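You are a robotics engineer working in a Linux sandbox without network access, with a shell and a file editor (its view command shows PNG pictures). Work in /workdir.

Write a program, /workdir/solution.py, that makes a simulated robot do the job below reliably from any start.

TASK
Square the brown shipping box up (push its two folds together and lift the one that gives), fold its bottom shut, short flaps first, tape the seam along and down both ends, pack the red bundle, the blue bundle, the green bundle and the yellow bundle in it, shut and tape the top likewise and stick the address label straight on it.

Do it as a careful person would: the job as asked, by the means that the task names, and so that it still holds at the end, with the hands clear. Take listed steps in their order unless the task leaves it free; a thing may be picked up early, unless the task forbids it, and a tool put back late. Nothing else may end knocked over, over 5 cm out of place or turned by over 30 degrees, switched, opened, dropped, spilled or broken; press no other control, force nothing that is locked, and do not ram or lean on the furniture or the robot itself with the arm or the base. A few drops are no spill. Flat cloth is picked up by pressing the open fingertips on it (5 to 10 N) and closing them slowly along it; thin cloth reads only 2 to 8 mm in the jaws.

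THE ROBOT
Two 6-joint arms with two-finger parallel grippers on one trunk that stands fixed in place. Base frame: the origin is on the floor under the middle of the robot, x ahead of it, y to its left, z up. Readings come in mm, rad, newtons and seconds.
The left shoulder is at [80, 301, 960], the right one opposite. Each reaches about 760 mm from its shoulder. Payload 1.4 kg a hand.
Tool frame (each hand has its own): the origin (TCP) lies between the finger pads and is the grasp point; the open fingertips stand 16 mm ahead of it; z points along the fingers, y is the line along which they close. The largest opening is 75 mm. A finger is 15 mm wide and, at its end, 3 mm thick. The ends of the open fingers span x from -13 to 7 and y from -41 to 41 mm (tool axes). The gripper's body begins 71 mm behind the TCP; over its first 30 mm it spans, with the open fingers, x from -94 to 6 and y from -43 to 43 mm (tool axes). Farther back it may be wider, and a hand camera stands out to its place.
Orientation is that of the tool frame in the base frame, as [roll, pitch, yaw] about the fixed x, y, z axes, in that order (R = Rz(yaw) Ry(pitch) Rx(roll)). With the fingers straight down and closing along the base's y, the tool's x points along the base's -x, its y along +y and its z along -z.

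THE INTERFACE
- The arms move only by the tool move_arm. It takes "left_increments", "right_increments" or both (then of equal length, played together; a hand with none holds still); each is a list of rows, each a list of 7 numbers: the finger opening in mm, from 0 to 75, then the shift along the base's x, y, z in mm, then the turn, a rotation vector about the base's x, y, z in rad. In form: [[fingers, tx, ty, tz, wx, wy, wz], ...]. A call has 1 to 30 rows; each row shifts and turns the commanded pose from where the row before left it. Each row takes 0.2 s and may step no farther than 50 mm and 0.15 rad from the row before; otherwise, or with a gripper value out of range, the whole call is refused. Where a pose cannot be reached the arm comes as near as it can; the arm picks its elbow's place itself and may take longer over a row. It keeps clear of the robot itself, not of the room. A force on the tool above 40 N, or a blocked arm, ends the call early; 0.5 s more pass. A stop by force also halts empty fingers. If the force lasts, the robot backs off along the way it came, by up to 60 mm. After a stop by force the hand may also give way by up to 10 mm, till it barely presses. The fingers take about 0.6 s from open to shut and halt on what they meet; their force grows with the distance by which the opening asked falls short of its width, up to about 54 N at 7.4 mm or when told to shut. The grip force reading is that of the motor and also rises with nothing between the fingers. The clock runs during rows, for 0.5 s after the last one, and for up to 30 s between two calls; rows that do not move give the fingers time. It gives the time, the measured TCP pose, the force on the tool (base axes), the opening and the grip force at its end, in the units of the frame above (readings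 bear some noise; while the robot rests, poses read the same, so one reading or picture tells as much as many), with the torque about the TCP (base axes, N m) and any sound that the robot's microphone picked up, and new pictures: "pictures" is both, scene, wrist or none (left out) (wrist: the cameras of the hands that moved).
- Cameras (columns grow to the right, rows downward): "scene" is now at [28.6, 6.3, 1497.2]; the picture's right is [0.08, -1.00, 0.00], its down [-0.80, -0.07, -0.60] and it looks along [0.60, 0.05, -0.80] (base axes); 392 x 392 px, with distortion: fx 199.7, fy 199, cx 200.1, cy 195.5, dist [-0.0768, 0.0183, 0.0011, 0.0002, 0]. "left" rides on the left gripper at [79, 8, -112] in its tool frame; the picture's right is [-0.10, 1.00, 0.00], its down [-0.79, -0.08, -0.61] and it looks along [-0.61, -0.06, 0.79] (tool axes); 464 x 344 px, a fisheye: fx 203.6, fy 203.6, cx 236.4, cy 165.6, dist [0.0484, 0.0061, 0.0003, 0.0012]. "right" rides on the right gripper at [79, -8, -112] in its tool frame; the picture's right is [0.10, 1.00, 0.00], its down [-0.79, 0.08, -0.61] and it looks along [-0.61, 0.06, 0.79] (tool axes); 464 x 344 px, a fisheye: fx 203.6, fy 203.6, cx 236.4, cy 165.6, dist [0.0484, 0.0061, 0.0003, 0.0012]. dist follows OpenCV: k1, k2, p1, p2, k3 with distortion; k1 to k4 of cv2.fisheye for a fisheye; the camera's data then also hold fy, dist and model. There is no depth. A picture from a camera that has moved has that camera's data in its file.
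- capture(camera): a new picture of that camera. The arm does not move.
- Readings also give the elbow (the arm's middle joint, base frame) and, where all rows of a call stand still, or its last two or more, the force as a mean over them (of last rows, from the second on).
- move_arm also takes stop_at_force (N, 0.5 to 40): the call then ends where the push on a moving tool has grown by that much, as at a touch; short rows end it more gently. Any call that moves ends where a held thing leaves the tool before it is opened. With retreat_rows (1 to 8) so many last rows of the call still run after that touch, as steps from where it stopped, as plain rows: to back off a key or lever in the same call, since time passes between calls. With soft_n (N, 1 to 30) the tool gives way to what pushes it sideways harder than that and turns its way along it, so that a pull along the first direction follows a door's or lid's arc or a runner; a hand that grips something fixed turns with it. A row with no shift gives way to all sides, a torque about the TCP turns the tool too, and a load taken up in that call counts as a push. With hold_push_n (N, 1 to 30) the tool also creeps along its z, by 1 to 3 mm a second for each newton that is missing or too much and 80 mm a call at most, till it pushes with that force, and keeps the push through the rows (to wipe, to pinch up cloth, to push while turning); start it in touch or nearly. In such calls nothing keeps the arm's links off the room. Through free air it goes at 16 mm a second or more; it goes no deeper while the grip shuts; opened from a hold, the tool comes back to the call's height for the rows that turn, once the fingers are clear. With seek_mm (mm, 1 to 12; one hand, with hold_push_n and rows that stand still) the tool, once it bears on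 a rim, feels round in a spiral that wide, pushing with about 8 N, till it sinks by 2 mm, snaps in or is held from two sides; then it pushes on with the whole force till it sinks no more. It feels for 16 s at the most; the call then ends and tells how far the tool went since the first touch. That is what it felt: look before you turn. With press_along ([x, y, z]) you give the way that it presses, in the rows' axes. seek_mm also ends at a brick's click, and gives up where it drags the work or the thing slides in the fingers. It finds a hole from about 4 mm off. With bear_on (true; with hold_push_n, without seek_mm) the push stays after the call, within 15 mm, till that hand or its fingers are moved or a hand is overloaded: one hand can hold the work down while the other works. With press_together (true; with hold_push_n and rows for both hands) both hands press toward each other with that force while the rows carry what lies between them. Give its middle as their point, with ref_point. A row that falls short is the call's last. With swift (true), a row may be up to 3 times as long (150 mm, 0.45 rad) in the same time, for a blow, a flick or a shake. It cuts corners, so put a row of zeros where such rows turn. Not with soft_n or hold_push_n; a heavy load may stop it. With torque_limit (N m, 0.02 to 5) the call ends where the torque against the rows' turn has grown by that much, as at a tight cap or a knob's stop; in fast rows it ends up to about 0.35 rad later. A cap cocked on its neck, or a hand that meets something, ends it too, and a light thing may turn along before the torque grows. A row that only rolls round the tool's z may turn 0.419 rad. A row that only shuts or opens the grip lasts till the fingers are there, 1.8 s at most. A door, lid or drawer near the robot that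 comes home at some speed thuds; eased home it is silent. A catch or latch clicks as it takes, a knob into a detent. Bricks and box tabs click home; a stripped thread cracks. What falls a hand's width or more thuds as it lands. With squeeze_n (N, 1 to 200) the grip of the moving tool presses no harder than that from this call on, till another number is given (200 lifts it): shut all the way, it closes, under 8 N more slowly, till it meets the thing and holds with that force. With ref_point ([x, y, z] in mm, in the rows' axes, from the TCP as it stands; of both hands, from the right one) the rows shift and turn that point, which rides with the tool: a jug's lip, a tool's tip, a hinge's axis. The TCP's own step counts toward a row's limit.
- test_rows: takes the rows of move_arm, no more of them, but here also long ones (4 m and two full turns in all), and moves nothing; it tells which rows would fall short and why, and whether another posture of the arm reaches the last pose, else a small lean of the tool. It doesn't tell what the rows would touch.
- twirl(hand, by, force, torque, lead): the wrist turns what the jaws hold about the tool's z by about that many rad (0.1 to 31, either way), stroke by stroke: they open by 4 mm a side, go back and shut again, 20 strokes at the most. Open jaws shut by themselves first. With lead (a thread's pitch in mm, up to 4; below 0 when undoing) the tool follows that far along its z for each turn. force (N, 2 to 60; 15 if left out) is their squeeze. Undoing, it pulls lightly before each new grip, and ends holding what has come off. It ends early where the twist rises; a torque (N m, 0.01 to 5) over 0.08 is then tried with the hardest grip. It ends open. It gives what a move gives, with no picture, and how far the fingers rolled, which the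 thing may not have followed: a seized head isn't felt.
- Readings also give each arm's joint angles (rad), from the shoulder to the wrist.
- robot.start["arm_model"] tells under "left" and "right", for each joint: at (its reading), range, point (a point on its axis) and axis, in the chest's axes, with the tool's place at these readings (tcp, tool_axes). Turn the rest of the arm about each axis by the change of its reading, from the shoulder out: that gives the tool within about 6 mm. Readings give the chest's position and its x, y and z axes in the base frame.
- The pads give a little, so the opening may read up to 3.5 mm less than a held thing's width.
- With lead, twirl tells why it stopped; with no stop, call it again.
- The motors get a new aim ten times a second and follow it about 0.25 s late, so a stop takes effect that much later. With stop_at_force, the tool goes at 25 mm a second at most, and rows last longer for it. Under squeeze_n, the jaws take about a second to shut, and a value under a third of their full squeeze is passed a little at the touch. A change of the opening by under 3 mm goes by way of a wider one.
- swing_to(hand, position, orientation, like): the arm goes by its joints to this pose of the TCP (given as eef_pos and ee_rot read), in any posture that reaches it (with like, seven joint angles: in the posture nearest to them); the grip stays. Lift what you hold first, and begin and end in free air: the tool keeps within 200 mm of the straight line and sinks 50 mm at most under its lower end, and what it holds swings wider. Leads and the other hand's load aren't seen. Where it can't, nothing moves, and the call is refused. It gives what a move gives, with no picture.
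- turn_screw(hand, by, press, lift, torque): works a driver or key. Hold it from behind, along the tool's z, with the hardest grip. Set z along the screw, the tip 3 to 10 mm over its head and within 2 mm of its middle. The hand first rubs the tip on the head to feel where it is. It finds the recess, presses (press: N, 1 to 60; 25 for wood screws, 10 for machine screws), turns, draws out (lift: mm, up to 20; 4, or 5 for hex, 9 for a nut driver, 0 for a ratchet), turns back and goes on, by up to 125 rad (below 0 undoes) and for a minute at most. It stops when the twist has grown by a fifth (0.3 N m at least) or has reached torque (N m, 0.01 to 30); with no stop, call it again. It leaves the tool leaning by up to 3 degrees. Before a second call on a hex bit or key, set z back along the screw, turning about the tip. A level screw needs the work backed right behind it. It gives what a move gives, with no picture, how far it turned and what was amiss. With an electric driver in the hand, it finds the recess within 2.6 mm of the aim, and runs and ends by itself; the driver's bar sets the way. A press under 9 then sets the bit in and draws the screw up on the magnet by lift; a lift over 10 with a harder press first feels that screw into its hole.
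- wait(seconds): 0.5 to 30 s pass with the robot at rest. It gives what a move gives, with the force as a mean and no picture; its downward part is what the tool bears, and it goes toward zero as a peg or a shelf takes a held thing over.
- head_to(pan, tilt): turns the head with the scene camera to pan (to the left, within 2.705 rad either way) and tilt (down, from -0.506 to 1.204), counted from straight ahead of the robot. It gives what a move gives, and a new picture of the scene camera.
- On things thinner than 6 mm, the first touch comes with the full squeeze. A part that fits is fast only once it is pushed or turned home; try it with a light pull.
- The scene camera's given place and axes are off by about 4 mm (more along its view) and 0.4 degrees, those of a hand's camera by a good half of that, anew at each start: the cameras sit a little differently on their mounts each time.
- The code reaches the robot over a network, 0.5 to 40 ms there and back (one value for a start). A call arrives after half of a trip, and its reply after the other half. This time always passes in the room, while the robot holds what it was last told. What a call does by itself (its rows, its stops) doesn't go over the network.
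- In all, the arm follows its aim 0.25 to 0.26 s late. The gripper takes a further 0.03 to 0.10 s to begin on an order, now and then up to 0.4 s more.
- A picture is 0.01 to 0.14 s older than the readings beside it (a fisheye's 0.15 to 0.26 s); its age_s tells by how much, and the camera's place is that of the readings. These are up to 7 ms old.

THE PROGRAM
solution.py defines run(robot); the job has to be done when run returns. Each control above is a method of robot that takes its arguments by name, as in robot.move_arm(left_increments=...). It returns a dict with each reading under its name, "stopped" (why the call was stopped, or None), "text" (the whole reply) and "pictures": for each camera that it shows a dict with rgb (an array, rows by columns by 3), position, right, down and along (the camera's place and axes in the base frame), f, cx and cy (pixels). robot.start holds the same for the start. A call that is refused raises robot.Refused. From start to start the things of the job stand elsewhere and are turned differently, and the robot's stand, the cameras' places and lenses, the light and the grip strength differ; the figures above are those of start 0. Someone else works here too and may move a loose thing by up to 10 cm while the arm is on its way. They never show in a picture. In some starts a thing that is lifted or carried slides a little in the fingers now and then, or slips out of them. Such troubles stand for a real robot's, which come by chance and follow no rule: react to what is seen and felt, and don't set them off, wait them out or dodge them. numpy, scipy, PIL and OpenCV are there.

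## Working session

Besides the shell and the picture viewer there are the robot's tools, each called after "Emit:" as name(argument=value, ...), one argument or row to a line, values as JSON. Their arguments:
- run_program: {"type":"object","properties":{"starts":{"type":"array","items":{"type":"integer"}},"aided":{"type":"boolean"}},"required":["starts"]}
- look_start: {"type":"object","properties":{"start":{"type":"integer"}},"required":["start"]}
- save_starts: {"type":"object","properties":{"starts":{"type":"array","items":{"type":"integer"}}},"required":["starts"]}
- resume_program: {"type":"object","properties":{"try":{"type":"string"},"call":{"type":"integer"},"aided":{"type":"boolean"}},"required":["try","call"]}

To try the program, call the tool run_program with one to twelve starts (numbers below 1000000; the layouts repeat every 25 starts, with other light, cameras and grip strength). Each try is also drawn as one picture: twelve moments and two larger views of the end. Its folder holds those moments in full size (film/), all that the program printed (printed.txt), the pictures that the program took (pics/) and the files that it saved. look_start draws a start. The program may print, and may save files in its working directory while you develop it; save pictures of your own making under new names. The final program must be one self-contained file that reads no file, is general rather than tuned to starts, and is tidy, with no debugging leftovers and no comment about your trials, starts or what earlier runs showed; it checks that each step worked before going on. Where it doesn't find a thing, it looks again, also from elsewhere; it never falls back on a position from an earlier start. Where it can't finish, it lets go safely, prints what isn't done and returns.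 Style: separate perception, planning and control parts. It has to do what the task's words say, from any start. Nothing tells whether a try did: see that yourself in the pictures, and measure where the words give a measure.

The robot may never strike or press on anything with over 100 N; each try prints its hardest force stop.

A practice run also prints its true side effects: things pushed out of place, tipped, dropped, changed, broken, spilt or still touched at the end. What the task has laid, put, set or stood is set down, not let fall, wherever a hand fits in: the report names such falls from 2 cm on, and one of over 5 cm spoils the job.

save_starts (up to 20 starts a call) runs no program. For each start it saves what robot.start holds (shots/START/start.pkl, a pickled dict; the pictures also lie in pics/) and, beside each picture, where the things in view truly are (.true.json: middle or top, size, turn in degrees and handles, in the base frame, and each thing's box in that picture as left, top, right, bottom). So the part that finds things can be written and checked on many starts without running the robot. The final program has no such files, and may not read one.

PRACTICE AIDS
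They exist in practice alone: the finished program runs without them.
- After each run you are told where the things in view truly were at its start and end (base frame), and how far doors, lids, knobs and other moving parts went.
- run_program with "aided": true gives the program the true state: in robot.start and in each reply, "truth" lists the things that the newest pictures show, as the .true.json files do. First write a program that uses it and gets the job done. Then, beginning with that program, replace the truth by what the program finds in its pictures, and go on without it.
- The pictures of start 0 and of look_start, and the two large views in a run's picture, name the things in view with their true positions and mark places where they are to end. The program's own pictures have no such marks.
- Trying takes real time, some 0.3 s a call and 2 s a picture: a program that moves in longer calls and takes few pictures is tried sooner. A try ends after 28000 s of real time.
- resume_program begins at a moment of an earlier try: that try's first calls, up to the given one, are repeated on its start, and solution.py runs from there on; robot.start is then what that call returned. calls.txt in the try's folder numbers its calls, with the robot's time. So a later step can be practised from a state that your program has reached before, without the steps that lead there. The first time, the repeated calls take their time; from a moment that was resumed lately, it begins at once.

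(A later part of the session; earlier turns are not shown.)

```bash
cd /workdir && sed -n 160,700p src/g1_job.py
```

```text
            raise Trouble("the box didn't turn with the hands")

    def bring_box(self, feet, leeway=(32, 0.15)):
        """See to it that the upright box stands near the first of the feet, or at least on one of them."""
        self.locate("box")
        if not near(self.scene.box.foot, feet[0][0], *leeway):
            if self.scene.box.upper == Carton.SHUT:
                self.tip(0, feet)
            else:
                self.swing(feet[0][0])

    def swing(self, foot, *bends):
        """Pinch a flap, bend it to one of these angles, if any, and turn the box by it."""
        rig, left, right = self.rig, self.left, self.right
        plan = self.approach("box", self.plan.swing, foot, bends)
        box = self.scene.box
        self.reach(plan, box.foot, rest=1)
        rig.jaws({left: SHUT}, rows=4)
        if not 1 < left.width < 8:
            raise Trouble(f"the jaws shut to {left.width:.0f} mm on the flap")
        self.scene.box = plan.result.changed(foot=blend(box.foot, foot, 0.5))
        if bends:
            rig.move({left: plan.way[1:5]}, 12, rest=6)
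            rig.wait(3)     # the crease sets
        if right.push.any():
            rig.withdraw(right, *np.array([(20, 0, 40), (150, 0, 50)]) @ box.foot[:3, :3].T)
        rig.move({left: plan.way[5:-1]}, 20, rest=2)
        self.scene.box = plan.result
        rig.jaws({left: plan.touches[0].width})
        rig.move({left: plan.way[-1]}, 20)

    def stroke(self, plan, arm, angles, newtons):
        """The stops that take a hand with its flap through angles, pushing so hard at each."""
        box, (k, posing) = self.scene.box, plan.result[arm]
        arm.push_point = RIGHT_NAIL if arm.grip else NAIL
        return [(box.foot @ posing(a), -n * (box.foot @ box.flap(k, a))[:3, 0])
                for a, n in np.broadcast(angles, newtons)]

    def fold(self, plan, strokes, step=12, rest=2):
        self.rig.move({arm: self.stroke(plan, arm, *strokes[arm]) for arm in plan.arms if arm in strokes},
                      step, rest=rest)

    def on_flap(self, arm, k):
        """At what angle the fingertips stand about a flap's hinge, and how far from it."""
        out, _, up = apply(inv(self.scene.box.foot @ self.scene.box.flap(k, 0)) @ arm.pose, arm.push_point)
        return deg(math.atan2(-out, up)), math.hypot(out, up)

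    def note_flap(self, k, angle):
        self.scene.box = self.scene.box.bent(k, angle)

    def fold_flaps(self):
        """A long flap jams on short ones that spring up, so it is tucked over them while a hand keeps them down."""
        along = self.plan.taping_feet
        if self.scene.packed and self.scene.box.upper == Carton.OPEN:
            with suppress(NoRoom):      # the box has stood on this flap; leaning in, it would block the short ones
                self.swing(self.scene.box.foot, -14)
        if self.scene.box.upper[2] < 34:
            self.fold_short_flaps()
            self.swing(along[0][0], 72, 69, 66, 62)
        self.bring_box(along, (45, 0.2))
        self.fold_long_flaps()

    def fold_short_flaps(self):
        """Crease the short flaps as far as the contents allow. The right hand stays on its flap."""
        left, right = self.arms
        if self.scene.box.upper == self.scene.box.lower == Carton.OPEN:
            self.true_up()
        self.bring_box([(self.plan.folding_place, 0)], (32, 0.1))
        limit, firmly = (103, 7) if self.scene.packed else (152, 3.5)
        jobs = {right: (0, -8, limit)} if self.scene.box.upper[2] else {left: (1, -8, 152), right: (0, -8, limit)}
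        plan = self.approach("box", self.plan.flaps, jobs)
        for k in (0, 1):
            self.note_flap(k, 88)
        angles = np.arange(2, 153, 10)
        newtons = np.interp(angles, (0, 55), (0, 3.5))
        self.fold(plan, {left: (angles, newtons),
                         right: (np.minimum(angles, limit), np.where(angles > limit, firmly, newtons))})
        self.rig.wait(4)
        short = [arm for arm, (k, *_) in jobs.items() if self.on_flap(arm, k)[0] < (88, 132)[k]]
        angles = np.arange(140, 50, -12)
        self.fold(plan, {left: (angles, 0), right: (np.clip(angles, 100, limit), firmly / 2)}, 15, 0)
        if short:
            raise Trouble(f"the {short[0].name} short flap doesn't fold far enough")

    def fold_long_flaps(self):
        """Crease the long flaps in turn. The left hand stays astride its edge, so the right can't shove the box."""
        rig, left, right, rests = self.rig, self.left, self.right, self.scene.box.upper
        plan = self.approach("box", self.plan.flaps, {left: (2, rests[2] - 8, 90), right: (3, rests[3] - 8, 90)})
        self.fold(plan, {left: ([rests[2]], 0), right: ([rests[3]], 0)}, rest=0)
        self.fold(plan, {left: (np.linspace(rests[2], 90, 8), np.linspace(1, 8, 8))})
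        self.check_long_flap(left, 2)
        stops = self.stroke(plan, right, np.linspace(rests[3], 90, 12), [3, *np.linspace(5, 8, 11)])
        astride = self.stroke(plan, left, [90], 0)[0][0]
        rig.move({left: (astride, -11 * EZ)})
        rig.move({right: stops, left: [(astride, push * (-0.8, -0.8, 0) - 11 * EZ) for _, push in stops]}, 12, rest=2)
        self.check_long_flap(right, 3)
        rig.wait(3)
        self.fold(plan, dict.fromkeys(self.arms, (range(90, 20, -10), (4, 2, 1, 0, 0, 0, 0))), 15, 0)

    def check_long_flap(self, arm, k):
        self.locate("box")
        angle, radius = self.on_flap(arm, k)
        if abs(angle - 90) > 19 or not 35 < radius < 92:
            self.note_flap(k, 0.8 * self.scene.box.upper[k])
            for arm in self.arms:
                self.rig.withdraw(arm, self.scene.box.foot[:3, :3] @ (0, 70 * arm.side, 60))
            raise Trouble("a long flap jams")
        self.note_flap(k, Carton.AJAR[k])

    def lay_gun_flat(self):
        """Turn a fallen gun back onto its side plate."""
        for _ in range(5):
            self.seek_fallen_gun()
            if self.scene.gun_stance == 0:
                return
            self.shift("gun", [])
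        raise Trouble("the tape gun can't be laid the right way up")

    def take_gun(self):
        """Take the gun the way round that taping needs; turn it on the table first if that is out of reach."""
        self.lay_gun_flat()
        for zone in (self.plan.work_zone(), [], []):
            with suppress(NoRoom):
                return self.pick("gun", self.plan.take_gun)
            with suppress(NoRoom):
                self.shift("gun", zone, for_use=True)
        return self.pick("gun", self.plan.take_gun)

    def hold_down(self, plan, newtons):
        self.left.push_point = NAIL
        touch, foot = plan.touches[0], self.scene.box.foot
        ajar = self.scene.box.upper != Carton.SHUT
        self.rig.move({self.left: [touch.at(foot, 0.65), (touch.at(foot, 0.35), -EZ * 6 * ajar),
                                   (touch.at(foot), -EZ * 10 * ajar), (touch.at(foot), -EZ * newtons)]},
                      8, rest=2)
        self.scene.box = self.scene.box.changed(upper=Carton.SHUT)

    def roll(self, *stops, step=7):
        """Take the roller through stops (along the seam, height, tilt, push along, push down); tell what was heard."""
        box, arm = self.scene.box, self.right
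        self.rig.heard, arm.push_point = "", apply(inv(arm.grasp), ROLLER)
        lane = box.foot @ pose(EY * (self.lane + self.steering))
        self.rig.move({arm: [(lane @ rolling(box, *stop) @ arm.grasp, -ahead * lane[:3, 0] - down * EZ)
                             for *stop, ahead, down in stops]}, step, rest=2)
        return self.rig.heard

    def lay(self, along_seam, tilt):
        """Roll on along the lid. If the tape isn't heard coming off the roll, press harder and to either side."""
        arm, lane = self.right, self.lane
        for self.lane, push in ((lane, 9), (lane + 7, 10), (lane - 7, 11), (lane, 11)):
            heard = self.roll((along_seam, 12, tilt, 0, push))
            if "snap" in heard:
                raise Trouble("the tape parted too early")
            astray = apply(inv(self.scene.box.foot) @ arm.pose @ inv(arm.grasp), ROLLER)[1] - self.lane
            self.steering -= np.clip(0.7 * astray, -5, 5)
            if "rip" in heard:
                return

    def tape(self):
        """Lay one strip up the far end, along the seam and down the near end."""
        if self.seam_is_taped():
            return
        self.bring_box(self.plan.taping_feet, (32, 0.15) if self.plan.can_tape() else (5, 0.03))
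        if not self.right.thing:
            self.take_gun()
        self.start_strip()
        self.finish_strip()
        self.park(self.left)
        self.set_aside(self.right)
        if not self.seam_is_taped():
            raise Trouble("the tape doesn't cover the whole seam")

    def seam_is_taped(self):
        """Whether it is, all along. Even a bit of tape at its far end keeps the flaps shut."""
        self.scene.box = self.scene.box.changed(upper=Carton.AJAR)
        self.park(*self.arms)
        self.scene.box = self.scene.box.changed(upper=Carton.SHUT)
        self.locate("box")
        taped = self.eyes.tape(self.views()[0], self.scene.box)
        if not taped[1:4].all():
            self.scene.box = self.scene.box.changed(upper=Carton.AJAR)
        return taped.mean() > 0.9 and taped[-1]

    def start_strip(self):
        """While the left hand holds the flaps down, roll up the far end and a short way along the seam."""
        rig, right = self.rig, self.right
        waiting = shifted(rolling(self.scene.box, -168, 20, 78), (0, -60, 0))
        rig.travel({right: self.scene.box.foot @ waiting @ right.grasp})
        self.hold_down(self.approach("box", self.plan.hold), 17)
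        self.locate("box", self.left)
        self.check_grasp(right)
        self.lane = self.steering = 0
        self.roll((-165, 10, 87, 0, 0), (-160, -46, 87, 0, 0), step=20)
        rig.settle(right)
        for self.lane, height, push in ((1, -46, 6.5), (1, -38, 7.5), (-11, -40, 7.5), (13, -40, 7.5)):
            if "rip" in self.roll((-148, height, 87, 0, 0), (-136, height, 87, 0, 0), (-136, height, 87, push, 0)):
                break
        else:
            raise Trouble("the tape doesn't take hold on the box's end")
        self.roll((-136, -17, 87, 6.5, 0), (-136, -16, 87, 0, 0))
        self.steering = 7
        self.roll((-140, -4, 85, 0, 0), (-140, 30, 70, 0, 0), (-110, 32, 58, 0, 0), (-110, 20, 55, 0, 0),
                  (-110, 12, 55, 0, 1), (-110, 12, 55, 0, 9), step=12)
        self.lay(-64, 55)
        self.roll((-68, 12, 55, 0, 3))

    def finish_strip(self):
        """The left hand makes way and holds the box beside the seam; roll on, down the near end, and part the tape."""
        rig, left, foot = self.rig, self.left, self.scene.box.foot
        beside = self.plan.hold(beside=True)
        rig.move({left: [(shifted(left.goal, foot[:3, :3] @ way), -EZ * newtons)
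                         for way, newtons in (((-8, 0, 0), 3), ((-45, 15, 8), 0), ((-55, 120, 35), 0))]}, 20)
        left.grip = beside.touches[0].width
        rig.travel({left: beside.touches[0].at(foot, 1)})
        self.hold_down(beside, 10)
        for along_seam, tilt in ((0, 50), (55, 46), (110, 42)):
            self.lay(along_seam, tilt)
        self.steering *= 0.4
        self.roll((116, 14, 40, 0, 2), (135, 14, 40, 0, 0), (155, 10, 40, 0, 0), (150, -14, 40, 0, 0))
        rig.press({left: -17 * EZ})
        self.roll((136, -14, 40, 0, 0), (136, -14, 40, -7, 0))
        for self.lane, push in ((self.lane, 7), (self.lane + 8, 8.5), (self.lane - 8, 8.5)):
            if "rip" in self.roll((136, -56, 40, -push, 0)):
                break
        else:
            raise Trouble("the tape doesn't stick to the box's near end")
        self.roll((136, -56, 40, 0, 0))
        rig.move({self.right: self.plan.parting()}, 15)
        rig.withdraw(left, (0, 40, 60))

    def gun_is_back(self, *arms):
        self.locate("gun", *arms)
        return near(self.scene.frame("gun"), self.gun_home, 40, 0.25)

    def put_gun_back(self):
        self.lay_gun_flat()
        self.park(*self.arms)
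        if self.gun_is_back():
            return
        self.locate("box")
        if not self.plan.gun_returns(self.gun_home):
            self.tip(0, self.plan.feet(0, aside=70))
        plan = self.pick("gun", lambda: self.plan.move("gun", self.plan.gun_returns(self.gun_home)))
        self.put(plan)
        if not self.gun_is_back(self.right):
            raise Trouble("the tape gun isn't back in its place")
        self.park(*self.arms)

    def lay_ready(self, name):
        """Shift a bundle to where it can be taken for packing. If it is hemmed in, first shift what lies nearest."""
        zone = [Block(self.plan.packing_place, (290, 240, 400))]
        with suppress(NoRoom):
            return self.shift(name, zone, for_use=True)
        for neighbour in self.plan.neighbours(name):
            with suppress(NoRoom):
                if neighbour == "box":
                    self.swing(self.plan.feet(0, aside=-25)[0][0])
                else:
                    self.shift(neighbour, zone + [Drum(self.scene.frame(name), (260, 260, 200))])
                return self.shift(name, zone, for_use=True)
        raise Trouble(f"the {NAMES[name]} is out of the hand's reach")

    def pack(self, name):
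        self.park(*self.arms)
        if self.scene.knows(name) or not self.slipped_in(name):
            self.take_bundle(name)
            self.lower_bundle(name)
        self.loose.remove(name)

    def slipped_in(self, name):
        """Whether a bundle that was lost on the way lies in the box."""
        self.locate("box")
        with suppress(NoRoom):
            self.rig.travel({self.left: self.plan.peering()})
            self.eyes.packed(name, self.rig.view("left"))
        self.park(self.left)
        return name in self.scene.packed

    def take_bundle(self, name):
        for _ in range(6):
            self.bring_box([(self.plan.packing_place, 0)])
            with suppress(NoRoom):
                return self.pick(name, self.plan.take_for_packing, name)
            self.lay_ready(name)
        raise Trouble(f"the {NAMES[name]} can't be taken so that it fits into the box")

    def lower_bundle(self, name):
        rig, arm = self.rig, self.left
        rig.travel({arm: self.scene.box.foot @ choose(self.plan.lowering(arm.grasp), "lower the bundle")[0]})
        self.locate("box", arm)
        way = [self.scene.box.foot @ T for T in choose(self.plan.lowering(arm.grasp), "lower the bundle")]
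        rig.move({arm: way[0]})
        rig.settle(arm)
        rig.move({arm: way[1:-1]}, 20, rest=1)
        rig.settle(arm, rounds=1)
        rig.move({arm: shifted(way[-1], -EZ)}, 10, rest=2)
        place = arm.pose @ inv(arm.grasp)
        self.release(arm, arm.width + 10)
        rig.move({arm: way[-2::-1]}, 20, rest=1)
        if not self.eyes.packed(name, rig.view(arm.name), pose(place[:3, 3], rz(bearing(place[:3, 0])))):
            raise Trouble(f"the {NAMES[name]} doesn't show in the box")

    def label(self):
        """Peel the label off its feeder and stick it on one half of the lid, along the seam."""
        if not self.label_spot:
            if not self.right.thing:
                self.peel()
            self.stick()
        self.press_label(*self.label_spot)
        self.locate("box")
        wanted = self.scene.box.foot @ self.scene.box.lid @ pose(EY * self.label_spot[0])
        seen = self.eyes.label(self.views(), wanted)
        if seen is None or gap(seen, wanted)[0] > 40:
            self.label_spot = None
            raise Trouble("the label doesn't show on the lid")
        if gap(seen, wanted)[1] > rad(10):
            raise Spoilt("the label isn't straight")

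    def peel(self):
        rig, arm = self.rig, self.right
        self.park(*self.arms)
        self.locate("box")
        for _ in range(3):
            if not self.plan.label_plans(self.scene.box, next(self.plan.peelings("gun"))):
                self.tip(0, self.plan.label_feet())
                self.locate("box")
        round_feeder = [Drum(self.scene.frame("feeder"), (420, 420, 200))]
        for remedy in (self.put_gun_back, partial(self.shift, "gun", round_feeder)):
            if not self.plan.label_plans(self.scene.box, next(self.plan.peelings())):
                with suppress(NoRoom):
                    remedy()
        plan = self.approach("feeder", self.plan.take_label)
        self.reach(plan, self.scene.frame("feeder"), step=8, rest=1)
        rig.settle(arm)
        rise, arm.grip = 0.3 * (arm.grip - 30), 26      # so that the upper finger doesn't come down on the feeder
        rig.move({arm: shifted(arm.goal, EZ * rise)}, rest=2)
        rig.jaws({arm: SHUT}, rows=5)
        rig.move({arm: [shifted(arm.goal, EZ * up) for up in (8, 50, 110)]}, 7)
        arm.carry("label", plan.result)
        if not self.eyes.label_taken(self.views(arm)):
            arm.carry(None)
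            raise Trouble("the label is still on its feeder")

    def stick(self):
        """Lay the label's far end on the lid, and hold it there while the jaws slide off."""
        rig, left, right, box, grasp = self.rig, self.left, self.right, self.scene.box, self.right.grasp
        side, slope, turn = best_few(self.plan.sticking(box, grasp), 1, -np.inf)[0][1]
        rig.travel({right: laying(box, side, slope, 110) @ grasp,
                    left: self.plan.smoothing(30, side + 120, turn).at(box.foot, 2)})
        self.locate("box", left)
        box = self.scene.box
        rig.move({right: laying(box, side, slope, 100) @ grasp})
        rig.settle(right)
        rig.move({right: [laying(box, side, slope, h) @ grasp for h in (70, 55, 40, 28, 15)]}, 5, rest=2)
        self.smooth(30, side, turn)
        right.carry(None)
        self.label_spot = side, turn
        rig.jaws({right: 8}, rows=4)
        for stop, step in zip(slipping_off(right.goal), (4, 10)):
            rig.move({right: stop}, step, rest=1)
        rig.withdraw(left, EZ * 40)

    def press_label(self, side, turn):
        self.park(*self.arms)
        self.rig.travel({self.left: self.plan.smoothing(0, side, turn).at(self.scene.box.foot, 1)})
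        for x in (0, -32):
            self.smooth(x, side, turn)
        self.rig.withdraw(self.left, EZ * 50)
        self.park(self.left)

    def smooth(self, *spot):
        arm, touch, foot = self.left, self.plan.smoothing(*spot), self.scene.box.foot
        arm.grip, arm.push_point = touch.width, NAIL
        self.rig.move({arm: [(arm.goal, EASE), shifted(arm.goal, EZ * 25 * arm.push.any()), touch.at(foot, 1)]}, 15)
        self.rig.move({arm: [touch.at(foot), (touch.at(foot), -9 * EZ)]}, 6, rest=4)


def run(robot):
    job = Job(robot)
    steps = job.steps()
    for k, (_, step, *args) in enumerate(steps):
        try:
            job.attempt(step, *args)
        except Exception as trouble:        # whatever it is, the hands must not stay on the work
            print(f"Giving up: {trouble}. Not done: {'; '.join(s[0] for s in steps[k:])}.")
            job.let_go()
            return
    print("The box is packed, taped and labelled.")
```

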